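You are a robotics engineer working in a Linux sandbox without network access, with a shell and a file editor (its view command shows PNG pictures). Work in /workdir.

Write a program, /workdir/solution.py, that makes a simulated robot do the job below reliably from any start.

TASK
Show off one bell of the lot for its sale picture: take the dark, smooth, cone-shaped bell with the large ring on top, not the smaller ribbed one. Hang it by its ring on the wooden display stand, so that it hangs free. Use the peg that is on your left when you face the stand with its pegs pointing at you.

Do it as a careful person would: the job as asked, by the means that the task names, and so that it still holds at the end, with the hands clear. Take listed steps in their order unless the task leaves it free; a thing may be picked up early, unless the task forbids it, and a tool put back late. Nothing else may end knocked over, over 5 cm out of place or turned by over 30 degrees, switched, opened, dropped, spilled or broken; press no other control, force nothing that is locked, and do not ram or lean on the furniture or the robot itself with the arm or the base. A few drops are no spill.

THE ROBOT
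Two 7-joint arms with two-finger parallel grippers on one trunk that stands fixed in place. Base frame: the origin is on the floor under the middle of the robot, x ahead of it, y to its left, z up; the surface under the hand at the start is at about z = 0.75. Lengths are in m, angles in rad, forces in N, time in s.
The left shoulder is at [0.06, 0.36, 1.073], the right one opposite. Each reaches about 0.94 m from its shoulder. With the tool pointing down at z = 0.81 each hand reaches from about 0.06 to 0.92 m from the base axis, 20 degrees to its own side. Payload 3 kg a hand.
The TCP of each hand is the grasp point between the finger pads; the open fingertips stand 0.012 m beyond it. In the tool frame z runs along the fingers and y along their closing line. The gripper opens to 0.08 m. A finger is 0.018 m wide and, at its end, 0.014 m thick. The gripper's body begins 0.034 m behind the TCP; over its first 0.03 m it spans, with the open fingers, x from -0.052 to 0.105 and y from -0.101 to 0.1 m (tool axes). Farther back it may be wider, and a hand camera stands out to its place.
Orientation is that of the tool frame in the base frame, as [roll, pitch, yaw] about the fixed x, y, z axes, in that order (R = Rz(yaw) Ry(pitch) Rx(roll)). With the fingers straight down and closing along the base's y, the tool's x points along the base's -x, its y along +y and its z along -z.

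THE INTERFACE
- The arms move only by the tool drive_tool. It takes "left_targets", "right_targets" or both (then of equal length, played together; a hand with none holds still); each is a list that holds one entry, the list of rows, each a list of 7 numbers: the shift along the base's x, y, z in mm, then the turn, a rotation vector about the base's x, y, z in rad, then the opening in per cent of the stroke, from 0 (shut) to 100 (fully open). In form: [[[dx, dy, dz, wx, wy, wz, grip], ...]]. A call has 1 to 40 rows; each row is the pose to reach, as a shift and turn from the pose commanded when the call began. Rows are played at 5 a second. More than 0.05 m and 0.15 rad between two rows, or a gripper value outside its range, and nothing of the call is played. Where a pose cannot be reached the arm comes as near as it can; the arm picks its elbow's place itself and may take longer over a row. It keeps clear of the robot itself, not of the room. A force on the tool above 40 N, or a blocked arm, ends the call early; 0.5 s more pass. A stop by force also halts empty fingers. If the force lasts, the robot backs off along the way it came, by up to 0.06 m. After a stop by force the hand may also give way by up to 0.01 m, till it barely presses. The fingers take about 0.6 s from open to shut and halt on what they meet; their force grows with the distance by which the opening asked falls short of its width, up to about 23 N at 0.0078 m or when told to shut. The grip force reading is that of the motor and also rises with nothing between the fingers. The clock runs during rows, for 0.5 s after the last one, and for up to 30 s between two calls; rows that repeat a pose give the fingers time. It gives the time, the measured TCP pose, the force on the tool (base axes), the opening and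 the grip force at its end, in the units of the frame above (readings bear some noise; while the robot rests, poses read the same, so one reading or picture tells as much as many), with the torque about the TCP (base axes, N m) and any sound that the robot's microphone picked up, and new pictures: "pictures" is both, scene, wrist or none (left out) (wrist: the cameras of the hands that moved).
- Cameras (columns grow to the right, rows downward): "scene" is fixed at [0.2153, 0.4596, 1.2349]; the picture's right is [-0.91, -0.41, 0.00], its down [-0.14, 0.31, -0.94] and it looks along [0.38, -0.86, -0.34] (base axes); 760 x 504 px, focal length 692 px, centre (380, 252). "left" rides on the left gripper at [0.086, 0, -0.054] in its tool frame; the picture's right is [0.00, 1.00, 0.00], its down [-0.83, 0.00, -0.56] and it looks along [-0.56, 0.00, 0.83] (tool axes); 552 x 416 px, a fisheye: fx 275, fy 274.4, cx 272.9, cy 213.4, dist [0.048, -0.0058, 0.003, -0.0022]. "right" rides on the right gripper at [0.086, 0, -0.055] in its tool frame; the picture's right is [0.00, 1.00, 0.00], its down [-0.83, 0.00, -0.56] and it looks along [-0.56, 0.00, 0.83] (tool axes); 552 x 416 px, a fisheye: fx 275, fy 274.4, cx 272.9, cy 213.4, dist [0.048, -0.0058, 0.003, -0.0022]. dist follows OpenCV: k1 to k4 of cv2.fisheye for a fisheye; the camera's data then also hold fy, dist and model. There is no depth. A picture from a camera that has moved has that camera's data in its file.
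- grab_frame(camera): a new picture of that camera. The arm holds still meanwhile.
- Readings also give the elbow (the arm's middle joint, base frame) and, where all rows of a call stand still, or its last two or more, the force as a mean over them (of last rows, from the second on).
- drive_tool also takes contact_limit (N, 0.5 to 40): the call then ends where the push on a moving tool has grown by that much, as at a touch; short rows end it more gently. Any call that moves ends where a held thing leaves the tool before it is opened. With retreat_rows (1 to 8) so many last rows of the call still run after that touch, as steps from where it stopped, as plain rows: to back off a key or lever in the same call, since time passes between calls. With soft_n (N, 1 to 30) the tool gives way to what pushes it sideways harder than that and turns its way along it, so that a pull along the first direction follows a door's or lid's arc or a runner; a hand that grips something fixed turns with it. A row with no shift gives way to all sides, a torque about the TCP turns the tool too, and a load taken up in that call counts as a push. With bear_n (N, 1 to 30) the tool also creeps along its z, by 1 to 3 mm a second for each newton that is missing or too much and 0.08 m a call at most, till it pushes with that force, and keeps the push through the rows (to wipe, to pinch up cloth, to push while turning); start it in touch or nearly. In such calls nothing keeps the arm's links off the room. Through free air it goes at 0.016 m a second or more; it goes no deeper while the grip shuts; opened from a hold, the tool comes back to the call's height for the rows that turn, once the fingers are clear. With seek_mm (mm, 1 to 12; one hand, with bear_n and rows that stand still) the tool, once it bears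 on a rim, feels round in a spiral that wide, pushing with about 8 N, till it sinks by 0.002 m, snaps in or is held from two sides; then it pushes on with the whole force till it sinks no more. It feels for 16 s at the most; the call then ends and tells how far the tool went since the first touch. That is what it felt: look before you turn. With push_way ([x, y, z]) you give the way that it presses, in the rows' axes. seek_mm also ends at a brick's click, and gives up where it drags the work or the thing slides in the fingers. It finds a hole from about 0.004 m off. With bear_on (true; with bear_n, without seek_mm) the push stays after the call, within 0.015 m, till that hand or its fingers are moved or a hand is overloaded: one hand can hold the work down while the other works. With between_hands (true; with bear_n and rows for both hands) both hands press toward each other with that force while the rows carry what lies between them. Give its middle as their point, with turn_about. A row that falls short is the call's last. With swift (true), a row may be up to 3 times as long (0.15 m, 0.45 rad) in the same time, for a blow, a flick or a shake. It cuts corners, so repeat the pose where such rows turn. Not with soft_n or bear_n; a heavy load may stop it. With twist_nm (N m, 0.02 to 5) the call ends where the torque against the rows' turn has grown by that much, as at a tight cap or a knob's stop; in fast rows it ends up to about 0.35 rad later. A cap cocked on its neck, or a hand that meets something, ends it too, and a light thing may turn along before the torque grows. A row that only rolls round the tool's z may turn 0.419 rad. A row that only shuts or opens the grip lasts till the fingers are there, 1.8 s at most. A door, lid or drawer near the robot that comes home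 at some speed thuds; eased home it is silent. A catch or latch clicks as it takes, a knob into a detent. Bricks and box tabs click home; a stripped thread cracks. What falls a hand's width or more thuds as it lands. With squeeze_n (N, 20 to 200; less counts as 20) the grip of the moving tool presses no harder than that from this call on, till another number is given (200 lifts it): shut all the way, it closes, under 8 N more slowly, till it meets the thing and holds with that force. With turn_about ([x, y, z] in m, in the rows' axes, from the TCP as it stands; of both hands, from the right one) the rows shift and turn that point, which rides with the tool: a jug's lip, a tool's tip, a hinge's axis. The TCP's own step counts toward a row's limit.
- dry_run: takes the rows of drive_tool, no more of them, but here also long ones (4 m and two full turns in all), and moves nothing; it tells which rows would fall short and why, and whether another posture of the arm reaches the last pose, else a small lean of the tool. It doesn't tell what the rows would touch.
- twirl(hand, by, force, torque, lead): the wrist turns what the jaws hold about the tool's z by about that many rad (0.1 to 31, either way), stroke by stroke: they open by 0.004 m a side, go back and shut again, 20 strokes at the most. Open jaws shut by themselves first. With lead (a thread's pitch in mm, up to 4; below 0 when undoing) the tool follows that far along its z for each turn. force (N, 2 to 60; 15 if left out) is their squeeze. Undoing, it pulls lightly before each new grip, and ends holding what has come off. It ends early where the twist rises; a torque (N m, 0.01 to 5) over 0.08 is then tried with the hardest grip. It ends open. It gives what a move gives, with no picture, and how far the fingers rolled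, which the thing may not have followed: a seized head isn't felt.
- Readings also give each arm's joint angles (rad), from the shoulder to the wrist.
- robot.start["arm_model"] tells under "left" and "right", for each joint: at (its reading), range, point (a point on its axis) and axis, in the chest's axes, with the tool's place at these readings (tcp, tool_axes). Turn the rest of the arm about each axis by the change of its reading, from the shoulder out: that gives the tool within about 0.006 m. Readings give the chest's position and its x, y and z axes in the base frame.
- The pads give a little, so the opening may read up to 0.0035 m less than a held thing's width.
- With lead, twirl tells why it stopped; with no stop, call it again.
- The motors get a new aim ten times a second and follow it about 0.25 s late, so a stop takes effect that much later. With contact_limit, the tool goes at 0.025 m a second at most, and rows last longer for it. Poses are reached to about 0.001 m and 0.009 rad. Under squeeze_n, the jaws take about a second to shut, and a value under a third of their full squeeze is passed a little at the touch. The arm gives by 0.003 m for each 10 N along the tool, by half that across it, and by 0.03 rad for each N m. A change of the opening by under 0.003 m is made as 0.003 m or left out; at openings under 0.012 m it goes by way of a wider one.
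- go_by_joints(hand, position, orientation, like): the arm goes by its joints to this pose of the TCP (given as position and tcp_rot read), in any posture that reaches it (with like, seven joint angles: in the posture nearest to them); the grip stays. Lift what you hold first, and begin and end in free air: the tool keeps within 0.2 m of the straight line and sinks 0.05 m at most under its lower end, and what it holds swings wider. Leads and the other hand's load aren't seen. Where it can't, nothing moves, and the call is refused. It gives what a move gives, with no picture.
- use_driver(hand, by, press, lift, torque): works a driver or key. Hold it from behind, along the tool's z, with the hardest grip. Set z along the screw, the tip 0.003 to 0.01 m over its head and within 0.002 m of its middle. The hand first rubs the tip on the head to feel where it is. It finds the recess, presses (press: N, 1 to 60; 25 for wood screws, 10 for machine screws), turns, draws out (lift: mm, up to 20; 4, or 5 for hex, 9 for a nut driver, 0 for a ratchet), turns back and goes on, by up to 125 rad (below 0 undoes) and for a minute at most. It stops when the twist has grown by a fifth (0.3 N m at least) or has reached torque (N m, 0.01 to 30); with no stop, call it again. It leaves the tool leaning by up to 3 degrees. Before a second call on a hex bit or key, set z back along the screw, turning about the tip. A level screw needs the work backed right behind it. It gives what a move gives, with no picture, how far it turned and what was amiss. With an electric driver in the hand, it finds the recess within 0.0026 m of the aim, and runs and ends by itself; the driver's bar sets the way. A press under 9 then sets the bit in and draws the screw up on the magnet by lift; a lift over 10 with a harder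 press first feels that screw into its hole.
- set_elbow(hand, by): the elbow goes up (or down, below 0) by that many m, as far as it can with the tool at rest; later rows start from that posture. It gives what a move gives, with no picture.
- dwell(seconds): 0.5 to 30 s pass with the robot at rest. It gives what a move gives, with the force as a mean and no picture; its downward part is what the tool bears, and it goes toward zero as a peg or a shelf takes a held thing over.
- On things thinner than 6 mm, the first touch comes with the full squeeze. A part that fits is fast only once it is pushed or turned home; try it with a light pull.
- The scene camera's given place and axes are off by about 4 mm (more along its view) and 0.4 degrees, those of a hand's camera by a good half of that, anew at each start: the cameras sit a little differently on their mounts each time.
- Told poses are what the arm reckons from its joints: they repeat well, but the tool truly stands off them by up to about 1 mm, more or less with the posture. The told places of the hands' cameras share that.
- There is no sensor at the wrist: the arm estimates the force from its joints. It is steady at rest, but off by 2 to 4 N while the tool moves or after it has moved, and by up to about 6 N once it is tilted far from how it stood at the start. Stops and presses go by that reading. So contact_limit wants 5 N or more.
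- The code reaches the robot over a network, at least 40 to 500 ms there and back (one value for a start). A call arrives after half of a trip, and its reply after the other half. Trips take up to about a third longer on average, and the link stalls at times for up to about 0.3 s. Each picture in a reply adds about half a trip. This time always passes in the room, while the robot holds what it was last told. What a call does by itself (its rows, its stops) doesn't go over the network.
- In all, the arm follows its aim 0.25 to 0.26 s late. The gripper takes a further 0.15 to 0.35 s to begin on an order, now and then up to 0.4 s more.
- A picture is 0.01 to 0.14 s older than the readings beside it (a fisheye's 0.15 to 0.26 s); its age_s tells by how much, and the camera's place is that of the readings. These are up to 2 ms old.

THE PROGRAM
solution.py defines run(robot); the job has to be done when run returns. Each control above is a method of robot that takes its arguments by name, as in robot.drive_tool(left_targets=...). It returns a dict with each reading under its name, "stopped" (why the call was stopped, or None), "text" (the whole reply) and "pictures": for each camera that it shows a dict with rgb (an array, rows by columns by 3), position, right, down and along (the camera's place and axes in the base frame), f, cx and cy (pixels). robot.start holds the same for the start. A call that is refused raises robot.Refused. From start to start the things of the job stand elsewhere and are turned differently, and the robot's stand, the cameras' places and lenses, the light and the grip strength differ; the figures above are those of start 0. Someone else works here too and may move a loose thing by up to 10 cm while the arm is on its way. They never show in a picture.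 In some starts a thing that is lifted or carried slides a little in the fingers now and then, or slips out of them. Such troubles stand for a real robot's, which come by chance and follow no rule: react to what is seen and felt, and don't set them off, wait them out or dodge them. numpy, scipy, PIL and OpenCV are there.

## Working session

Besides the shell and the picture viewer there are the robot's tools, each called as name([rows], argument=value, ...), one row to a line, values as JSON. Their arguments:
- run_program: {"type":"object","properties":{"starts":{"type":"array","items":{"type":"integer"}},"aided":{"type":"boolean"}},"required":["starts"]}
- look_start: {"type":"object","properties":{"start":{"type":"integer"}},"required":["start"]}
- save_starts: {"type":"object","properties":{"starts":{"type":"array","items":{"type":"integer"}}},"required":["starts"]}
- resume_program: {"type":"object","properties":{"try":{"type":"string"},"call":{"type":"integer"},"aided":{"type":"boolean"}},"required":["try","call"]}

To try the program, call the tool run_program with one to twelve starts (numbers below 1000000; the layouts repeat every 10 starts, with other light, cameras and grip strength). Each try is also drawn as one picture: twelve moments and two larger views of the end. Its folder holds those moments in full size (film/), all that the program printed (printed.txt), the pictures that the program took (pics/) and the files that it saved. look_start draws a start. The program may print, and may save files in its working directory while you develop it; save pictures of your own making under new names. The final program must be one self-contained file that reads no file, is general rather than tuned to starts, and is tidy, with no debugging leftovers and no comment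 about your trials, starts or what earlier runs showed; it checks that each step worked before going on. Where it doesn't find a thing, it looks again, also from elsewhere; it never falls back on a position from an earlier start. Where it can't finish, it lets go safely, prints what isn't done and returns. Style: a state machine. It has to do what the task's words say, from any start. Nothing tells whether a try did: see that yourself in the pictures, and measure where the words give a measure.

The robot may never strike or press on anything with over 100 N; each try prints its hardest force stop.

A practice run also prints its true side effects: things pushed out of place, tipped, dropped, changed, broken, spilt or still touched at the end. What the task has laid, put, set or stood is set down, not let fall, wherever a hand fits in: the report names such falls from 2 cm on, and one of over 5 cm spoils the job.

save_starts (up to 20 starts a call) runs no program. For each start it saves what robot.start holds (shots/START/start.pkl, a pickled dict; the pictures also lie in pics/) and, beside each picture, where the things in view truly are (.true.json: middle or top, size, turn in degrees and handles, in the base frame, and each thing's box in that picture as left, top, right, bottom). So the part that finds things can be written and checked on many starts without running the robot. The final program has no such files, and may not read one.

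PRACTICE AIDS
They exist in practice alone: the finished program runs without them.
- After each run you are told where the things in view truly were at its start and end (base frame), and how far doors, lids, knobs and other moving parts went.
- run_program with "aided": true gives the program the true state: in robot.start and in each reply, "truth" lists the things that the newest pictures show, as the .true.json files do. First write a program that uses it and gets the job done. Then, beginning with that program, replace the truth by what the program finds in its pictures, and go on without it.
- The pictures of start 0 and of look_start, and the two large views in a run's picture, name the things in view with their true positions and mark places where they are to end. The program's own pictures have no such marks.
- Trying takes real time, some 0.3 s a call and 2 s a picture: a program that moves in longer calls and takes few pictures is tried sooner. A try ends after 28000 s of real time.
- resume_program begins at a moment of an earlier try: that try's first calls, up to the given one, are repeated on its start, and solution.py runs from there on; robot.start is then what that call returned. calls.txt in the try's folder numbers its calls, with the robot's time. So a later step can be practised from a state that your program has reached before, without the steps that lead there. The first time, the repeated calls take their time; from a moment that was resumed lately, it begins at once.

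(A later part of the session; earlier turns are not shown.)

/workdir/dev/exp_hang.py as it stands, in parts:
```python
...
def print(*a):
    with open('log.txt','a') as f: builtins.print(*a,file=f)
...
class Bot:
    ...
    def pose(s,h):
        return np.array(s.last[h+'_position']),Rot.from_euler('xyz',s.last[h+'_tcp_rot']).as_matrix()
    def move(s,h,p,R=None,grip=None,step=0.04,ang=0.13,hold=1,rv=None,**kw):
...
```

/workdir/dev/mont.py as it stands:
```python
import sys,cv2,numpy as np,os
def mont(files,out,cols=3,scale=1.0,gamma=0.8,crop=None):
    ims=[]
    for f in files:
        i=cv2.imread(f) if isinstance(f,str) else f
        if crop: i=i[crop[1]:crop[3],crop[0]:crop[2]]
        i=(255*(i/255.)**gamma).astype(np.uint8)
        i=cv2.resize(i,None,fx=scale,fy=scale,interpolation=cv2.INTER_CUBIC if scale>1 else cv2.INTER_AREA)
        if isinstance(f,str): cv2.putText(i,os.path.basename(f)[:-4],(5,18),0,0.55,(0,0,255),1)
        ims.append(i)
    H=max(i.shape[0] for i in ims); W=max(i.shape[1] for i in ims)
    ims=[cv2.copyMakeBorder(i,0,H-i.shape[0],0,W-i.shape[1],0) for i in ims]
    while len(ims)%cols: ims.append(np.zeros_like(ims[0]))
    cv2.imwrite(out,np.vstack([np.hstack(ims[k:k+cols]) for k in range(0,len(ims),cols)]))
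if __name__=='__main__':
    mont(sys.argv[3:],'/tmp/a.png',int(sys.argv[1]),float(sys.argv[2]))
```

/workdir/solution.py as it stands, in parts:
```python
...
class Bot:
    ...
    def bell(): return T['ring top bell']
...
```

run_program(starts=[10,18,20,36], aided=true)

```text
start 10: the program ran to its end; ended at 356 s after 228 calls; force stops 0; side effects: none; picture: runs/007_start10/film.png
truly, at the start (base frame, m): ring top bell middle [0.756, -0.051, 0.774], turned 89.0 degrees; left peg of the display stand top [0.464, -0.335, 0.939], turned 34.0 degrees; display stand middle [0.505, -0.306, 0.849], turned 34.0 degrees; postal scale tare button middle [0.544, -0.585, 0.769], slid to -0.0 (shut 0.0, open 0.002); postal scale middle [0.63, -0.53, 0.759], turned -90.0 degrees; pen middle [0.565, -0.675, 0.755], turned -30.0 degrees; tiny string bell middle [0.663, 0.054, 0.761], turned to 0.1 degrees (shut 0.0, open 360.0); tiny chain bell middle [0.675, -0.083, 0.756], turned to 0.0 degrees (shut 0.0, open 360.0)
truly, at the end (base frame, m): ring top bell middle [0.5, -0.018, 0.774], turned 88.0 degrees; left peg of the display stand top [0.464, -0.335, 0.939], turned 34.0 degrees; tiny string bell middle [0.663, 0.054, 0.761], turned to 0.1 degrees (shut 0.0, open 360.0); tiny chain bell middle [0.675, -0.083, 0.756], turned to 0.0 degrees (shut 0.0, open 360.0); display stand middle [0.505, -0.306, 0.849], turned 34.0 degrees; small chain bell clapper middle [0.713, -0.184, 0.753], turned to 0.0 degrees (shut -26.0, open 26.0); small chain bell middle [0.726, -0.181, 0.756], turned to -0.2 degrees (shut 0.0, open 360.0); mini cow bell clip jaw middle [0.804, -0.099, 0.793], turned to -0.0 degrees (shut 0.0, open 32.0);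 ribbed bell middle [0.805, -0.053, 0.766], turned -42.0 degrees; mini cow bell clip middle [0.809, -0.098, 0.787], turned to -0.6 degrees (shut -55.0, open 55.0); brass turtle middle [0.633, 0.261, 0.757], turned -50.0 degrees; small string bell clapper middle [0.777, 0.121, 0.756], turned to -5.7 degrees (shut -28.0, open 28.0); mini cow bell middle [0.807, -0.099, 0.762], turned -81.0 degrees; small string bell middle [0.79, 0.115, 0.764], turned to -3.0 degrees (shut 0.0, open 360.0); mini cow bell clip jaw middle [0.822, -0.136, 0.793], turned to -0.0 degrees (shut 0.0, open 32.0); mini cow bell clip middle [0.827, -0.135, 0.787], turned to -0.6 degrees (shut -55.0, open 55.0)
truly, parts that move: postal scale tare button slides from 0 (shut) to 2 (open) mm: -0 at the start, -0 to -0 on the way, -0 at the end; tiny string bell turns from 0 (shut) to 360 (open) degrees: 0.1 at the start, 0.1 to 0.1 on the way, 0.1 at the end; tiny chain bell turns from 0 (shut) to 360 (open) degrees: 0 at the start, 0 to 0 on the way, 0 at the end; mini cow bell clip jaw turns from 0 (shut) to 32 (open) degrees: -0 at the start, -0 to -0 on the way, -0 at the end; mini cow bell clip turns from -55 (shut) to 55 (open) degrees: -0.6 at the start, -0.6 to -0.6 on the way, -0.6 at the end; mini cow bell clip jaw turns from 0 (shut) to 32 (open) degrees: -0 at the start, -0 to -0 on the way, -0 at the end; mini cow bell clip turns from -55 (shut) to 55 (open) degrees: -0.6 at the start, -0.6 to -0.6 on the way, -0.6 at the end; small chain bell turns from 0 (shut) to 360 (open) degrees: -0.2 at the start, -0.2 to -0.2 on the way, -0.2 at the end

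start 18: the program ran to its end; ended at 133 s after 93 calls; force stops 0; side effects: none; picture: runs/007_start18/film.png
truly, at the start (base frame, m): ring top bell middle [0.701, 0.081, 0.774], turned -123.0 degrees; left peg of the display stand top [0.545, -0.069, 0.939], turned -107.0 degrees; ball can lid middle [0.729, 0.585, 0.957], turned -55.0 degrees; tennis ball middle [0.73, 0.583, 0.918], turned -90.0 degrees; display stand middle [0.532, -0.117, 0.849], turned -107.0 degrees; brass turtle middle [0.583, 0.361, 0.757], turned -50.0 degrees; postal scale middle [0.58, -0.43, 0.759], turned -90.0 degrees; small string bell middle [0.74, 0.215, 0.764], turned to -3.0 degrees (shut 0.0, open 360.0); small string bell clapper middle [0.728, 0.221, 0.756], turned to -5.7 degrees (shut -28.0, open 28.0); tiny string bell middle [0.613, 0.154, 0.761], turned to 0.1 degrees (shut 0.0, open 360.0); tennis ball can middle [0.729, 0.585, 0.854], turned -55.0 degrees; iron frog figurine middle [0.698, 0.49, 0.767], turned -120.0 degrees; tiny string bell clapper middle [0.6, 0.161, 0.755], turned to 0.1 degrees (shut -26.0, open 26.0); makeup brush middle [0.74, -0.32, 0.766], turned -10.0 degrees; large poly bag middle [0.563, 0.494, 0.752]; postal scale tare button middle [0.494, -0.485, 0.769], slid to -0.0 (shut 0.0, open 0.002)
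truly, at the end (base frame, m): ring top bell middle [0.414, 0.195, 0.759], turned -105.0 degrees; left peg of the display stand top [0.545, -0.069, 0.939], turned -107.0 degrees; tiny string bell clapper middle [0.6, 0.161, 0.755], turned to 0.1 degrees (shut -26.0, open 26.0); tiny string bell middle [0.613, 0.154, 0.761], turned to 0.1 degrees (shut 0.0, open 360.0); brass turtle middle [0.583, 0.361, 0.757], turned -50.0 degrees; tiny chain bell middle [0.625, 0.017, 0.756], turned to 0.0 degrees (shut 0.0, open 360.0); small string bell clapper middle [0.728, 0.221, 0.756], turned to -5.7 degrees (shut -28.0, open 28.0); small string bell middle [0.74, 0.215, 0.764], turned to -3.0 degrees (shut 0.0, open 360.0); display stand middle [0.532, -0.117, 0.849], turned -107.0 degrees; large poly bag middle [0.563, 0.494, 0.752]; ribbed bell middle [0.755, 0.047, 0.766], turned -42.0 degrees; mini cow bell clip jaw middle [0.754, 0.001, 0.793], turned to -0.0 degrees (shut 0.0, open 32.0); postal scale tare button middle [0.494, -0.485, 0.769], slid to -0.0 (shut 0.0, open 0.002); mini cow bell clip middle [0.759, 0.002, 0.787], turned to -0.6 degrees (shut -55.0, open 55.0); small chain bell middle [0.676, -0.081, 0.756], turned to -0.2 degrees (shut 0.0, open 360.0); mini cow bell middle [0.757, 0.001, 0.762], turned -81.0 degrees
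truly, parts that move: small string bell turns from 0 (shut) to 360 (open) degrees: -3 at the start, -3 to -3 on the way, -3 at the end; small string bell clapper turns from -28 (shut) to 28 (open) degrees: -5.7 at the start, -5.7 to -5.7 on the way, -5.7 at the end; tiny string bell turns from 0 (shut) to 360 (open) degrees: 0.1 at the start, 0.1 to 0.1 on the way, 0.1 at the end; tiny string bell clapper turns from -26 (shut) to 26 (open) degrees: 0.1 at the start, 0.1 to 0.1 on the way, 0.1 at the end; postal scale tare button slides from 0 (shut) to 2 (open) mm: -0 at the start, -0 to -0 on the way, -0 at the end; mini cow bell clip jaw turns from 0 (shut) to 32 (open) degrees: -0 at the start, -0 to -0 on the way, -0 at the end; mini cow bell clip turns from -55 (shut) to 55 (open) degrees: -0.6 at the start, -0.6 to -0.6 on the way, -0.6 at the end; mini cow bell clip jaw turns from 0 (shut) to 32 (open) degrees: -0 at the start, -0 to -0 on the way, -0 at the end

start 20: the program ran to its end; ended at 259 s after 155 calls; force stops 2, the hardest at 63 N; side effects: none; picture: runs/007_start20/film.png
truly, at the start (base frame, m): ring top bell middle [0.756, -0.051, 0.774], turned 89.0 degrees; left peg of the display stand top [0.464, -0.335, 0.939], turned 34.0 degrees; display stand middle [0.505, -0.306, 0.849], turned 34.0 degrees; tiny string bell middle [0.663, 0.054, 0.761], turned to 0.1 degrees (shut 0.0, open 360.0); tiny chain bell middle [0.675, -0.083, 0.756], turned to 0.0 degrees (shut 0.0, open 360.0); mini cow bell clip jaw middle [0.804, -0.099, 0.793], turned to -0.0 degrees (shut 0.0, open 32.0); small chain bell clapper middle [0.713, -0.184, 0.753], turned to 0.0 degrees (shut -26.0, open 26.0); mini cow bell clip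 middle [0.809, -0.098, 0.787], turned to -0.6 degrees (shut -55.0, open 55.0); small chain bell middle [0.726, -0.181, 0.756], turned to -0.2 degrees (shut 0.0, open 360.0); ribbed bell middle [0.805, -0.053, 0.766], turned -42.0 degrees; mini cow bell clip jaw middle [0.822, -0.136, 0.793], turned to -0.0 degrees (shut 0.0, open 32.0); mini cow bell middle [0.807, -0.099, 0.762], turned -81.0 degrees; mini cow bell clip middle [0.827, -0.135, 0.787], turned to -0.6 degrees (shut -55.0, open 55.0); small string bell middle [0.79, 0.115, 0.764], turned to -3.0 degrees (shut 0.0, open 360.0); postal scale tare button middle [0.544, -0.585, 0.769], slid to -0.0 (shut 0.0, open 0.002); totem pole bell middle [0.867, -0.001, 0.802], turned -69.0 degrees
truly, at the end (base frame, m): ring top bell middle [0.501, -0.02, 0.774], turned 86.0 degrees; left peg of the display stand top [0.464, -0.335, 0.939], turned 34.0 degrees; tiny string bell middle [0.663, 0.054, 0.761], turned to 0.1 degrees (shut 0.0, open 360.0); tiny chain bell middle [0.675, -0.083, 0.756], turned to 0.0 degrees (shut 0.0, open 360.0); display stand middle [0.505, -0.306, 0.849], turned 34.0 degrees; small chain bell clapper middle [0.713, -0.184, 0.753], turned to 0.0 degrees (shut -26.0, open 26.0); small chain bell middle [0.726, -0.181, 0.756], turned to -0.2 degrees (shut 0.0, open 360.0); mini cow bell clip jaw middle [0.804, -0.099, 0.793], turned to -0.0 degrees (shut 0.0, open 32.0); brass turtle middle [0.633, 0.261, 0.757], turned -50.0 degrees; mini cow bell clip middle [0.809, -0.098, 0.787], turned to -0.6 degrees (shut -55.0, open 55.0); ribbed bell middle [0.805, -0.053, 0.766], turned -42.0 degrees; small string bell clapper middle [0.777, 0.121, 0.756], turned to -5.7 degrees (shut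 -28.0, open 28.0); small string bell middle [0.79, 0.115, 0.764], turned to -3.0 degrees (shut 0.0, open 360.0); mini cow bell middle [0.807, -0.099, 0.762], turned -81.0 degrees; mini cow bell clip jaw middle [0.822, -0.136, 0.793], turned to -0.0 degrees (shut 0.0, open 32.0); mini cow bell clip middle [0.827, -0.135, 0.787], turned to -0.6 degrees (shut -55.0, open 55.0)
truly, parts that move: tiny string bell turns from 0 (shut) to 360 (open) degrees: 0.1 at the start, 0.1 to 0.1 on the way, 0.1 at the end; tiny chain bell turns from 0 (shut) to 360 (open) degrees: 0 at the start, 0 to 0 on the way, 0 at the end; mini cow bell clip jaw turns from 0 (shut) to 32 (open) degrees: -0 at the start, -0 to -0 on the way, -0 at the end; small chain bell clapper turns from -26 (shut) to 26 (open) degrees: 0 at the start, 0 to 0 on the way, 0 at the end; mini cow bell clip turns from -55 (shut) to 55 (open) degrees: -0.6 at the start, -0.6 to -0.6 on the way, -0.6 at the end; small chain bell turns from 0 (shut) to 360 (open) degrees: -0.2 at the start, -0.2 to -0.2 on the way, -0.2 at the end; mini cow bell clip jaw turns from 0 (shut) to 32 (open) degrees: -0 at the start, -0 to -0 on the way, -0 at the end; mini cow bell clip turns from -55 (shut) to 55 (open) degrees: -0.6 at the start, -0.6 to -0.6 on the way, -0.6 at the end

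start 36: the program ran to its end; ended at 148 s after 87 calls; force stops 0; side effects: none; picture: runs/007_start36/film.png
truly, at the start (base frame, m): ring top bell middle [0.77, 0.202, 0.774], turned -93.0 degrees; left peg of the display stand top [0.429, -0.057, 0.939], turned -43.0 degrees; postal scale middle [0.58, -0.48, 0.759], turned -90.0 degrees; makeup brush middle [0.74, -0.37, 0.766], turned -10.0 degrees; small chain bell middle [0.676, -0.131, 0.756], turned to -0.2 degrees (shut 0.0, open 360.0); postal scale tare button middle [0.494, -0.535, 0.769], slid to -0.0 (shut 0.0, open 0.002); display stand middle [0.467, -0.09, 0.849], turned -43.0 degrees; bead chain middle [0.792, -0.227, 0.758], turned -90.0 degrees; medium chain bell middle [0.75, -0.153, 0.757], turned to -1.3 degrees (shut 0.0, open 360.0); large chain bell middle [0.783, -0.176, 0.759], turned to 0.3 degrees (shut 0.0, open 360.0); long white box lid middle [0.83, -0.48, 0.795], turned -87.0 degrees; mini cow bell clip jaw middle [0.772, -0.086, 0.793], turned to -0.0 degrees (shut 0.0, open 32.0); mini cow bell clip middle [0.777, -0.085, 0.787], turned to -0.6 degrees (shut -55.0, open 55.0); long white box middle [0.83, -0.48, 0.776], turned -87.0 degrees; brass turtle middle [0.583, 0.311, 0.757], turned -50.0 degrees; mini cow bell clip jaw middle [0.754, -0.049, 0.793], turned to -0.0 degrees (shut 0.0, open 32.0)
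truly, at the end (base frame, m): ring top bell middle [0.404, 0.211, 0.758], turned -130.0 degrees; left peg of the display stand top [0.429, -0.057, 0.939], turned -43.0 degrees; brass turtle middle [0.583, 0.311, 0.757], turned -50.0 degrees; tiny string bell middle [0.613, 0.104, 0.761], turned to 0.1 degrees (shut 0.0, open 360.0); display stand middle [0.467, -0.09, 0.849], turned -43.0 degrees; small string bell clapper middle [0.727, 0.171, 0.756], turned to -5.7 degrees (shut -28.0, open 28.0); large poly bag middle [0.563, 0.444, 0.752]; small string bell middle [0.74, 0.165, 0.764], turned to -3.0 degrees (shut 0.0, open 360.0); tiny chain bell middle [0.625, -0.033, 0.756], turned to 0.0 degrees (shut 0.0, open 360.0); postal scale tare button middle [0.494, -0.535, 0.769], slid to -0.0 (shut 0.0, open 0.002); iron frog figurine middle [0.698, 0.44, 0.767], turned -120.0 degrees; ribbed bell middle [0.755, -0.003, 0.766], turned -42.0 degrees; mini cow bell clip jaw middle [0.754, -0.049, 0.793], turned to -0.0 degrees (shut 0.0, open 32.0); totem pole bell middle [0.817, 0.049, 0.802], turned -69.0 degrees; mini cow bell clip middle [0.759, -0.048, 0.787], turned to -0.6 degrees (shut -55.0, open 55.0); mini cow bell middle [0.757, -0.049, 0.762], turned -81.0 degrees
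truly, parts that move: small chain bell turns from 0 (shut) to 360 (open) degrees: -0.2 at the start, -0.2 to -0.2 on the way, -0.2 at the end; postal scale tare button slides from 0 (shut) to 2 (open) mm: -0 at the start, -0 to -0 on the way, -0 at the end; medium chain bell turns from 0 (shut) to 360 (open) degrees: -1.3 at the start, -1.3 to -1.3 on the way, -1.3 at the end; large chain bell turns from 0 (shut) to 360 (open) degrees: 0.3 at the start, 0.3 to 0.3 on the way, 0.3 at the end; mini cow bell clip jaw turns from 0 (shut) to 32 (open) degrees: -0 at the start, -0 to -0 on the way, -0 at the end; mini cow bell clip turns from -55 (shut) to 55 (open) degrees: -0.6 at the start, -0.6 to -0.6 on the way, -0.6 at the end; mini cow bell clip jaw turns from 0 (shut) to 32 (open) degrees: -0 at the start, -0 to -0 on the way, -0 at the end; tiny string bell turns from 0 (shut) to 360 (open) degrees: 0.1 at the start, 0.1 to 0.1 on the way, 0.1 at the end
```

```bash
cd /workdir; for d in runs/007_*; do echo $d; grep SUM $d/log.txt; done
```

```text
runs/007_start10
SUM first -4,34/10.4 -5,33/10.4
SUM edge -0.002 0 0,13/14.2 U:0,13/14.2 D:0,14/14.2 D:0,14/14.2 S:0,13/14.0 S:0,14/14.0 F:0,14/14.0 F:1,13/14.0 F:0,14/14.0 F:0,14/14.0 F:0,14/14.0 F:0,13/14.0
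SUM face 0.001 0.013 14,17/2.3 U:13,17/2.3 D:13,17/2.3 D:13,17/2.3 S:14,17/2.3 S:13,16/2.3 F:13,17/2.3 F:13,16/2.3 F:13,17/2.3 F:13,17/2.3 F:14,16/2.3 F:14,16/2.3
SUM face 0.006 0 0,22/3.2 U:-1,22/3.2 D:-1,21/3.2 D:-1,21/3.2 S:0,22/3.2 S:-1,22/3.2 F:-1,22/3.2 F:-1,22/3.2 F:0,22/3.2 F:-1,22/3.2 F:-1,23/3.2 F:-1,21/3.2
SUM edge -0.002 0 -1,13/14.6 U:-1,13/14.6 D:-1,14/14.4 D:-1,14/14.2 S:-1,14/14.2 S:-1,13/14.2 F:-1,13/14.2 F:0,13/14.2 F:-1,13/14.0 F:0,14/14.0 F:0,14/14.0 F:0,14/14.0
SUM face 0.001 0.013 13,17/2.3 U:13,17/2.3 D:13,17/2.3 D:13,17/2.3 S:14,17/2.3 S:13,17/2.3 F:13,17/2.3 F:13,17/2.3 F:13,17/2.3 F:13,17/2.3 F:14,17/2.3 F:12,17/2.3
SUM face 0.006 0 0,22/3.2 U:0,22/3.2 D:0,22/3.2 D:0,22/3.2 S:0,22/3.2 S:-1,21/3.2 F:-1,23/3.2 F:-1,22/3.2 F:-1,22/3.2 F:-1,22/3.2 F:-1,22/3.2 F:0,22/3.2
runs/007_start18
SUM first 0,14/13.6 0,13/13.6
SUM edge -0.002 0 0,13/13.6 U:0,20/13.6 D:0,20/13.6 D:0,20/13.6 S:0,19/13.6 S:0,19/13.6 F:0,20/13.6 F:0,20/13.6 F:-1,19/13.6 F:0,20/13.6 F:LOST
SUM face 0.001 0.013 14,16/2.4 U:13,17/2.4 D:13,16/2.4 D:13,16/2.4 S:13,16/2.4 S:13,16/2.4 F:13,16/2.4 F:13,17/2.4 F:12,17/2.4 F:13,16/2.4 F:13,17/2.4 F:14,16/2.4
SUM face 0.006 0 0,22/2.8 U:LOST
SUM lying
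runs/007_start20
SUM first 1,14/13.8 LOST
SUM edge -0.002 0 0,13/13.8 U:1,13/13.8 D:1,13/13.8 D:1,13/13.8 S:0,13/13.8 S:0,14/13.8 F:0,14/13.8 F:0,13/13.8 F:1,14/13.8 F:0,14/13.8 F:0,14/13.8 F:0,13/13.8
SUM face 0.001 0.013 14,16/2.5 U:LOST
SUM face 0.006 0 0,22/2.8 U:0,23/2.8 D:0,23/2.8 D:0,23/2.8 S:LOST
SUM edge -0.002 0 0,14/13.8 U:0,14/13.8 D:0,14/13.8 D:0,14/13.8 S:0,14/13.8 S:0,14/13.8 F:LOST
SUM face 0.001 0.013 13,17/2.5 U:14,18/2.5 D:14,17/2.5 D:14,17/2.5 S:14,17/2.5 S:13,17/2.5 F:14,18/2.5 F:14,17/2.5 F:13,17/2.5 F:13,17/2.5 F:13,17/2.5 F:14,18/2.5
SUM face 0.006 0 1,22/2.8 U:1,23/2.8 D:1,23/2.8 D:1,23/2.8 S:0,23/2.8 S:0,23/2.8 F:1,22/2.8 F:0,45/3.0 F:LOST
runs/007_start36
SUM first -1,14/13.8 -1,14/13.8
SUM edge -0.002 0 0,13/13.8 U:0,13/13.8 D:0,13/13.8 D:0,13/13.8 S:0,14/13.8 S:0,13/13.8 F:0,14/13.8 F:LOST
SUM face 0.001 0.013 13,16/2.4 U:13,16/2.4 D:13,16/2.4 D:13,16/2.4 S:13,17/2.4 S:14,16/2.4 F:13,16/2.4 F:14,16/2.4 F:13,17/2.4 F:14,16/2.4 F:13,16/2.4 F:13,17/2.4
SUM face 0.006 0 0,22/2.7 U:LOST
SUM lying
```

```bash
cd /workdir; cp solution.py dev/exp_slip.py
mkdir -p parts; cat > parts/10_head.py <<'EOF'
"""Hang the ring-top bell by its ring on the left peg of the display stand.

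The hand cameras fit outline models of the bell and the stand, and carve a
height map of everything else. The ring is pinched edge to edge, which leaves
its hole free, and is threaded onto the peg. A bell that lies on its side is
first taken by its rim and stood up. Lengths are in m, angles in rad.
"""
import itertools
import math
from collections import namedtuple

import cv2
import numpy as np
from scipy import ndimage
from scipy.interpolate import PchipInterpolator
from scipy.spatial.transform import Rotation

TABLE_Z = 0.75
WORK_LO = np.array([0.16, -0.80])     # the part of the table that is mapped
WORK_HI = np.array([1.06, 0.80])
X, Y, Z = np.eye(3)


# ---------------------------------------------------------------- geometry

def unit(v):
    return v / (np.linalg.norm(v, axis=-1, keepdims=True) + 1e-12)


def turn(vector):
    """The rotation matrix of a rotation vector."""
    return cv2.Rodrigues(np.asarray(vector, float))[0]


def turn_vector(matrix):
    return Rotation.from_matrix(matrix).as_rotvec()


def angle_between(a, b):
    return math.acos(float(np.clip(unit(a) @ unit(b), -1, 1)))


class Pose:
    """A rigid placement: origin p, and axes in the columns of R."""

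    def __init__(self, p=(0, 0, 0), R=np.eye(3)):
        self.p = np.array(p, float)
        self.R = np.array(R, float)

    def __matmul__(self, other):
        return Pose(self.apply(other.p), self.R @ other.R)

    def apply(self, points):
        return points @ self.R.T + self.p

    def local(self, points):
        return (points - self.p) @ self.R

    def inverse(self):
        return Pose(-self.p @ self.R, self.R.T)

    def shifted(self, shift):
        return Pose(self.p + shift, self.R)

    def turned(self, vector, about):
        R = turn(vector)
        return Pose(about + R @ (self.p - about), R @ self.R)


def rays_hit_boxes(eye, rays, boxes):
    """Which rays from eye pass through any of the boxes (low and high corner)."""
    inverse = 1 / np.where(np.abs(rays) < 1e-9, 1e-9, rays)
    hit = np.zeros(rays.shape[:-1], bool)
    for low, high in boxes:
        a, b = (low - eye) * inverse, (high - eye) * inverse
        leave = np.maximum(a, b).min(-1)
        hit |= (np.minimum(a, b).max(-1) < leave) & (leave > 0)
    return hit


def distance_to_boxes(points, boxes):
    """Signed distance from each point to the nearest box."""
    best = np.full(points.shape[:-1], np.inf)
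    for low, high in boxes:
        d = np.maximum(low - points, points - high)
        best = np.minimum(best, np.linalg.norm(np.maximum(d, 0), axis=-1) + np.minimum(d.max(-1), 0))
    return best


EOF
cat > parts/20_shapes.py <<'EOF'
# ------------------------------------------------------------------ shapes

class Shape:
    """A solid given by surface samples with normals, of which outlines are taken."""

    def outline(self, eye, gap):
        """Points, outward normals and part numbers of the outline seen from eye.

        A point counts only where the background shows at gap outside it.
        """
        sight = unit(self.points - eye)
        slant = (sight * self.normals).sum(1)
        index = np.flatnonzero(np.abs(slant) < self.slack)
        index = index[np.argsort(np.abs(slant[index]))]
        index = index[np.unique(self.cells[index], return_index=True)[1]]
        points = self.points[index]
        normals = unit(self.normals[index] - slant[index, None] * sight[index])
        clear = ~self.blocks(eye, points + gap * normals)
        return points[clear], normals[clear], self.parts[index][clear]

    def set_surface(self, patches, spacing):
        """patches: (points, normals, slack) for each part, in the order of their numbers."""
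        self.points = np.vstack([p[0].reshape(-1, 3) for p in patches])
        self.normals = np.vstack([p[1].reshape(-1, 3) for p in patches])
        self.parts = np.concatenate([np.full(p[0].size // 3, k) for k, p in enumerate(patches)])
        self.slack = np.array([p[2] for p in patches])[self.parts]
        keys = np.c_[np.floor(self.points / spacing), np.round(self.normals * 0.8), self.parts]
        self.cells = np.unique(keys.astype(int), axis=0, return_inverse=True)[1].ravel()


class Bell(Shape):
    """Origin in the middle of the mouth, z toward the ring, x through the ring's hole."""

    CONE, RING, HOLE = range(3)
    HEIGHTS = np.array([0, 0.5, 1.5, 3, 6, 9, 12, 16, 20, 25, 29, 33]) / 1000
    RADII = np.array([13.6, 14.2, 14.5, 14.4, 13.2, 11.2, 9.2, 7.0, 5.3, 3.7, 2.6, 1.6]) / 1000
    RING_MIDDLE = np.array([0, 0, 0.0396])
    RING_RADIUS = 0.0060
    WIRE_RADIUS = 0.0013
    RIM_MIDDLE = np.array([0, 0, 0.002])
    BODY_MIDDLE = np.array([0, 0, 0.009])
    LYING_TILT = math.radians(107)

    def __init__(self):
        profile = PchipInterpolator(self.HEIGHTS, self.RADII)
        z = np.r_[np.linspace(0, 0.004, 16, endpoint=False), np.linspace(0.004, self.HEIGHTS[-1], 44)]
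        lip = np.linspace(-1.5, -math.atan(profile(0, 1)), 12, endpoint=False)
        rise = np.r_[lip, -np.arctan(profile(z, 1))][:, None, None]
        z = np.r_[np.zeros_like(lip), z][:, None, None]
        a = np.linspace(0, 2 * math.pi, 96, endpoint=False)[:, None]
        out = np.cos(a) * X + np.sin(a) * Y
        patches = [(profile(z) * out + z * Z, np.cos(rise) * out + np.sin(rise) * Z, 0.04)]
        out = np.cos(a[::2]) * Y + np.sin(a[::2]) * Z
        half = np.linspace(-1.45, 1.45, 13)[:, None, None]
        for side in (1, -1):
            normals = side * np.cos(half) * out + np.sin(half) * X
            patches.append((self.RING_MIDDLE + self.RING_RADIUS * out + self.WIRE_RADIUS * normals, normals, 0.13))
        self.set_surface(patches, 0.0016)

    def distance(self, points):
        """Approximate signed distance to the bell."""
        x, y, z = np.moveaxis(points, -1, 0)
        side = 0.9 * (np.hypot(x, y) - np.interp(z, self.HEIGHTS, self.RADII))
        cone = np.maximum(side, np.maximum(-z, z - self.HEIGHTS[-1]))
        ring = np.hypot(np.hypot(y, z - self.RING_MIDDLE[2]) - self.RING_RADIUS, x) - self.WIRE_RADIUS
        return np.minimum(cone, ring)

    def blocks(self, eye, targets):
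        """Which lines of sight from eye through the targets meet the bell."""
        rays = unit(targets - eye)
        steps = (rays @ (0.02 * Z - eye))[:, None] + np.arange(-0.028, 0.0281, 0.0014)
        return (self.distance(eye + steps[..., None] * rays[:, None]) < 0).any(1)

    def upright(self, xy, yaw, floor=TABLE_Z):
        return Pose([xy[0], xy[1], floor], turn(yaw * Z))

    def lying(self, xy, heading, floor=TABLE_Z, roll=0.0):
        """On its side with its body over xy and its ring toward heading."""
        R = turn(heading * Z) @ turn(self.LYING_TILT * Y) @ turn(roll * Z)
        middle = (R @ self.BODY_MIDDLE)[:2]
        return Pose([xy[0] - middle[0], xy[1] - middle[1], floor - (self.points @ R[2]).min()], R)


class Stand(Shape):
    """Origin under the middle of the base, x along the bar; the pegs point along -y."""

    BASE, POST, BAR = range(3)
    BOXES = np.array([[[-0.080, -0.050, 0.000], [0.080, 0.050, 0.014]],
                      [[-0.008, 0.023, 0.014], [0.008, 0.037, 0.178]],
                      [[-0.080, 0.023, 0.178], [0.080, 0.037, 0.198]]])
    BEVEL = 0.0015
    # Who faces the pegs looks along +y, and so has -x on the left.
    PEG_ROOT = np.array([-0.050, 0.0230, 0.1872])
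    PEG_TIP = np.array([-0.050, -0.0263, 0.1922])
    PEG_RADIUS = 0.0011
    PEG_BOXES = np.array([[[x - 0.002, -0.027, 0.185], [x + 0.002, 0.023, 0.194]] for x in (-0.05, 0.05)])

    def __init__(self):
        patches = []
        arc = np.linspace(0, math.pi / 2, 9)[:, None, None]
        for low, high in self.BOXES:
            middle, half = (low + high) / 2, (high - low) / 2 - self.BEVEL
            points, normals = [], []
            for k, si, sj in itertools.product(range(3), (-1, 1), (-1, 1)):
                along, a, b = np.roll(np.eye(3), -k, axis=0)
                steps = np.linspace(-1, 1, int(half[k] / 0.002) + 2)[:, None] * (half[k] - 0.001)
                normal = np.cos(arc) * si * a + np.sin(arc) * sj * b + 0 * steps
                points.append(middle + half * (si * a + sj * b) + steps * along + self.BEVEL * normal)
                normals.append(normal)
            patches.append((np.concatenate(points, 1), np.concatenate(normals, 1), 0.1))
        self.set_surface(patches, 0.004)

    def blocks(self, eye, targets):
        return rays_hit_boxes(eye, targets - eye, self.BOXES + [[0.0005], [-0.0005]])

    def peg_point(self, depth):
        """The point of the left peg's axis at that depth from its tip toward the bar."""
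        return self.PEG_TIP + np.multiply.outer(depth, unit(self.PEG_ROOT - self.PEG_TIP))


BELL = Bell()
STAND = Stand()


def finger_boxes(width):
    """Both fingers as boxes in the tool frame."""
    boxes = []
    for half_x, inner, outer, low, high in ((0.009, 0.0, 0.015, -0.008, 0.012),
                                            (0.010, 0.006, 0.021, -0.020, -0.008),
                                            (0.011, 0.002, 0.027, -0.034, -0.020)):
        for side in (-1, 1):
            y = sorted([side * (width / 2 + inner), side * (width / 2 + outer)])
            boxes.append([[-half_x, y[0], low], [half_x, y[1], high]])
    return np.array(boxes)


PALM_BOXES = np.array([[[-0.018, -0.101, -0.056], [0.018, 0.101, -0.034]],
                       [[-0.027, -0.103, -0.102], [0.027, 0.103, -0.056]]])
FITTING_BOXES = np.array([[[-0.052, -0.017, -0.092], [-0.027, 0.017, -0.049]],     # box on the back
                          [[0.027, -0.007, -0.092], [0.072, 0.007, -0.064]],       # camera strut
                          [[0.072, -0.014, -0.082], [0.109, 0.014, -0.044]],       # camera
                          [[-0.045, -0.045, -0.160], [0.045, 0.045, -0.102]],      # flange
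                          [[0.000, -0.030, -0.140], [0.065, 0.030, -0.102]]])


EOF
cat > parts/30_view.py <<'EOF'
# ---------------------------------------------------------------- pictures

class View:
    """A picture with its camera.

    mount is the camera's correction (shift and turn in its own axes); all
    views of one camera share it. tool and width tell where the fingers are.
    """

    def __init__(self, picture, mount, tool=None, width=0.0):
        u, _, vt = np.linalg.svd(np.array([picture["right"], picture["down"], picture["along"]], float).T)
        self.told = Pose(picture["position"], u @ vt)
        self.mount, self.tool, self.width = mount, tool, width
        self.focal = np.array([picture["f"], picture.get("fy", picture["f"])], float)
        self.middle = np.array([picture["cx"], picture["cy"]], float)
        self.dist = np.array(picture["dist"], float) if picture.get("model") == "fisheye" else None
        rgb = picture["rgb"].astype(np.float32)
        self.size = np.array(rgb.shape[1::-1])
        self.usable = self.usable_pixels()
        self.rgb = rgb / self.table_white(rgb)
        self.grey = self.rgb @ np.float32([0.5, 0.35, 0.15])
        red, green, blue = np.moveaxis(cv2.GaussianBlur(self.rgb, (0, 0), 0.9), -1, 0)
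        light = (red + green + blue) / 3
        redness = (red - green) / (light + 0.05)
        self.wood = ramp(redness, 0.05, 0.13) * ramp(light, 0.70, 0.55) * ramp(green - blue, 0.14, 0.08)
        self.dark = ramp(self.grey, 0.55, 0.25) * (1 - 0.8 * ramp(red - green, 0.03, 0.07))
        self.brass = np.minimum(red, green * 1.15) - blue

    @property
    def camera(self):
        return self.told @ Pose(self.mount[:3], turn(self.mount[3:]))

    def project(self, points):
        q = self.camera.local(points)
        side = np.hypot(q[..., 0], q[..., 1]) + 1e-12
        angle = np.minimum(np.arctan2(side, q[..., 2]), 1.45)
        if self.dist is None:
            radius = np.tan(angle)
        else:
            radius = angle * np.polyval(np.r_[self.dist[::-1], 1], angle * angle)
        return q[..., :2] * (radius / side)[..., None] * self.focal + self.middle

    def sample(self, image, pixels, outside=0.0):
        """Interpolated values of image at the pixels."""
        return ndimage.map_coordinates(image, [pixels[..., 1], pixels[..., 0]], order=1, cval=outside,
                                       output=np.float32)

    def lookup(self, image, pixels):
        """Values of image at the nearest pixels; the picture's rim stands for all beyond it."""
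        index = np.clip(pixels + 0.5, 0, self.size - 1).astype(np.int32)
        return image[index[..., 1], index[..., 0]]

    def usable_pixels(self):
        """Pixels that show the room, not the lens's dark corners or the hand itself."""
        columns, rows = self.size
        mask = np.zeros((rows, columns), np.uint8)
        mask[2:-2, 2:-2] = 1
        if self.tool is None:
            return mask > 0
        u, v = np.meshgrid(np.arange(columns), np.arange(rows))
        mask[np.hypot((u - self.middle[0]) / self.focal[0], (v - self.middle[1]) / self.focal[1]) > 1.08] = 0
        room = mask.copy()
        for box in finger_boxes(self.width):
            corners = np.array(list(itertools.product(*box.T)))
            cv2.fillConvexPoly(mask, cv2.convexHull(self.project(self.tool.apply(corners)).astype(np.int32)), 0)
        brim = np.array([[-0.017, y, -0.034] for y in np.linspace(-0.11, 0.11, 23)])
        brim = self.project(self.tool.apply(brim))
        below = [[brim[-1, 0], 2 * rows], [brim[0, 0], 2 * rows]]
        cv2.fillPoly(mask, [np.vstack([brim, below]).astype(np.int32)], 0)
        return (cv2.erode(mask, np.ones((7, 7), np.uint8)) & room) > 0

    def table_white(self, rgb):
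        """The colour of the white table in this picture."""
        pixels = rgb[::3, ::3][self.usable[::3, ::3]]
        light = pixels.min(1)
        low, high = np.percentile(light, [60, 90])
        return np.maximum(np.median(pixels[(light >= low) & (light <= high)], axis=0), 20)


def ramp(value, zero, one):
    return np.clip((value - zero) / (one - zero), 0, 1)


# ----------------------------------------------------------- outline fitting

Edges = namedtuple("Edges", "points normals scale offset strength parts")
Fit = namedtuple("Fit", "pose support seen")


def find_edges(view, shape, pose, reach, hidden=None):
    """Seek the step from dark to lighter across the shape's outline, within reach pixels."""
    eye = view.camera.p
    pixel = np.linalg.norm(pose.p - eye) / view.focal[0]
    points, normals, parts = shape.outline(pose.local(eye), max(0.0008, 1.2 * pixel))
    points, normals = pose.apply(points), normals @ pose.R.T
    keep = view.lookup(view.usable, view.project(points))
    if hidden is not None:
        keep &= ~hidden(view, points)
    points, normals, parts = points[keep], normals[keep], parts[keep]
    scale = view.focal[0] / np.linalg.norm(points - eye, axis=1)
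    start = view.project(points)
    across = view.project(points + normals / scale[:, None]) - start
    steps = np.arange(-reach - 1.5, reach + 1.6, 0.5)
    line = view.sample(view.grey, start[:, None] + steps[:, None] * across[:, None], 0.5)
    rise, inside, steps = line[:, 4:] - line[:, :-4], line[:, :-4], steps[2:-2]
    contrast = rise / (inside + 0.15)
    peak = (rise[:, 1:-1] >= rise[:, 2:]) & (rise[:, 1:-1] > rise[:, :-2])
    merit = peak * np.minimum(contrast[:, 1:-1], 1.0) * np.exp(-0.5 * (steps[1:-1] / reach) ** 2)
    rows, best = np.arange(len(points)), merit.argmax(1) + 1
    before, top, after = rise[rows, best - 1], rise[rows, best], rise[rows, best + 1]
    offset = steps[best] + 0.25 * np.clip((after - before) / (2 * top - before - after + 1e-6), -1, 1)
    strength = ramp(contrast[rows, best], 0.08, 0.30) * (merit.max(1, initial=0) > 0)
    return Edges(points, normals, scale, offset, strength, parts)


def fit_pose(shape, pose, views, spread, reaches, hidden=None, calibrate=False):
    """Move a shape's pose onto its outline in the views.

    spread holds how far the pose is trusted: three shifts and three turns
    along the base's axes. With calibrate, the views' shared camera mount is
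    corrected too. The result tells, for each part of the shape, the share of
    the visible outline that lies on an edge and the number of points seen.
    """
    start, mount, swell = pose, views[0].mount, 0.0
    mount_spread = np.array([0.003] * 3 + [0.005] * 3) if calibrate else np.full(6, 1e-9)
    trust = 1 / np.r_[spread, mount_spread, 0.2] ** 2
    for reach in reaches:
        rows, offsets, weights = [], [], []
        for view in views:
            e, camera = find_edges(view, shape, pose, reach, hidden), view.camera
            rows.append(np.c_[e.normals, np.cross(e.points - pose.p, e.normals), -e.normals @ camera.R,
                              -np.cross(e.points - camera.p, e.normals) @ camera.R, 1 / e.scale]
                        * e.scale[:, None])
            offsets.append(e.offset - swell)
            weights.append(e.strength)
        rows, offsets, weights = np.vstack(rows), np.concatenate(offsets), np.concatenate(weights)
        drift = np.r_[pose.p - start.p, turn_vector(pose.R @ start.R.T), mount * calibrate, swell]
        step = np.zeros(13)
        for softness in (max(0.6, reach / 2), max(0.5, reach / 4), max(0.4, reach / 5)):
            w = weights / (1 + ((offsets - rows @ step) / softness) ** 2) / (2 * softness) ** 2
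            step = np.linalg.solve(rows.T @ (rows * w[:, None]) + np.diag(trust),
                                   rows.T @ (w * offsets) - trust * drift)
        pose = Pose(pose.p + step[:3], turn(step[3:6]) @ pose.R)
        swell += step[12]
        if calibrate:
            mount += step[6:12]
    return judge(shape, pose, views, hidden)


def judge(shape, pose, views, hidden=None):
    on_edge, seen = np.zeros(3), np.zeros(3)
    for view in views:
        e = find_edges(view, shape, pose, 2.5, hidden)
        allowed = np.maximum(1.0, 0.0007 * e.scale)
        on_edge += np.bincount(e.parts, e.strength * ramp(np.abs(e.offset) / allowed, 1.5, 0.8), 3)
        seen += np.bincount(e.parts, minlength=3)
    return Fit(pose, on_edge / np.maximum(seen, 1), seen)


EOF
cat > dev/util.py <<'EOF'
import sys,json,glob,re,os
sys.path.insert(0,'/workdir/dev'); 
import numpy as np, cv2
from mont import mont
def load(*parts):
    g={'__name__':'sol'}
    for f in sorted(glob.glob('/workdir/parts/*.py')):
        if not parts or os.path.basename(f)[:2] in parts: exec(compile(open(f).read(),f,'exec'),g)
    return g
def loadpic(path):
    path=re.sub(r'\.(png|json)$','',path)
    d=json.load(open(path+'.json')); d['rgb']=cv2.imread(path+'.png')[:,:,::-1].copy(); return d
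def mkview(g,path,mount=None,width=0.08):
    d=loadpic(path); mount=np.zeros(6) if mount is None else mount
    if 'scene' in path: return g['View'](d,mount)
    A=np.array([d['right'],d['down'],d['along']]).T
    s=0.563;c=0.8264
    At=np.array([[0,1,0],[-c,0,-s],[-s,0,c]]).T
    R=A@At.T; u,_,vt=np.linalg.svd(R); R=u@vt
    tool=g['Pose'](np.array(d['position'])-R@[0.086,0,-0.054],R)
    return g['View'](d,mount,tool,width)
def draw(g,v,items,centre=None,r=None,size=400,gamma=0.7):
    """items: (shape,pose)"""
    pts=[]
    for sh,po in items:
        p,n,pa=sh.outline(po.local(v.camera.p),0.0008); pts.append(v.project(po.apply(p)))
    if centre is None:
        a=np.vstack(pts); centre=(a.min(0)+a.max(0))/2; r=r or max(a.max(0)-a.min(0))/2*1.4+4
    k=size/2/r; M=np.array([[k,0,size/2-k*centre[0]],[0,k,size/2-k*centre[1]]])
    im=(np.clip(v.rgb[:,:,::-1]*.85,0,1)**gamma*255).astype(np.uint8); im[~v.usable]=im[~v.usable]*.6+np.array([90,0,0])
    im=cv2.warpAffine(im,M,(size,size),flags=cv2.INTER_CUBIC)
    for P in pts:
        for u in P@M[:,:2].T+M[:,2]: cv2.circle(im,(int(u[0]*16),int(u[1]*16)),14,(0,255,0),-1,cv2.LINE_AA,4)
    return im
EOF
cat > /tmp/t1.py <<'EOF'
import sys; sys.path.insert(0,'dev')
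from util import *; import time
g=load(); globals().update(g)
P='runs/003_start6/pics/'
vs=[mkview(g,P+n+'_left',width=.036) for n in ['006','009','011','013','016']]
t=time.time(); f=fit_pose(BELL,BELL.upright([.77,.202],math.radians(-3)),vs,[.005]*3+[.02,.02,.5],[6,4,3,2,2]); print(time.time()-t,f.pose.p,f.support,f.seen)
tiles=[draw(g,v,[(BELL,f.pose)]) for v in vs[::2]]
v=mkview(g,P+'029_left',width=.0135); po=v.tool@Pose([0,0,.003+.0396],turn(math.pi*Y))
f=fit_pose(BELL,po,[v],[.005]*3+[.2,.2,.2],[8,6,4,3,2,2]); print(v.tool.local(f.pose.apply(BELL.RING_MIDDLE)),f.support,f.seen)
tiles.append(draw(g,v,[(BELL,f.pose)]))
mont(tiles,'/tmp/a.png',4,1,1)
EOF
python3 /tmp/t1.py
```

```text
0.03753352165222168 [0.76798421 0.19968619 0.75387712] [0.92049039 0.89245036 0.88483165] [501. 172. 155.]
[ 0.00331823 -0.00196566 -0.002544  ] [0.99291575 1.         0.86132441] [86. 15. 19.]
```

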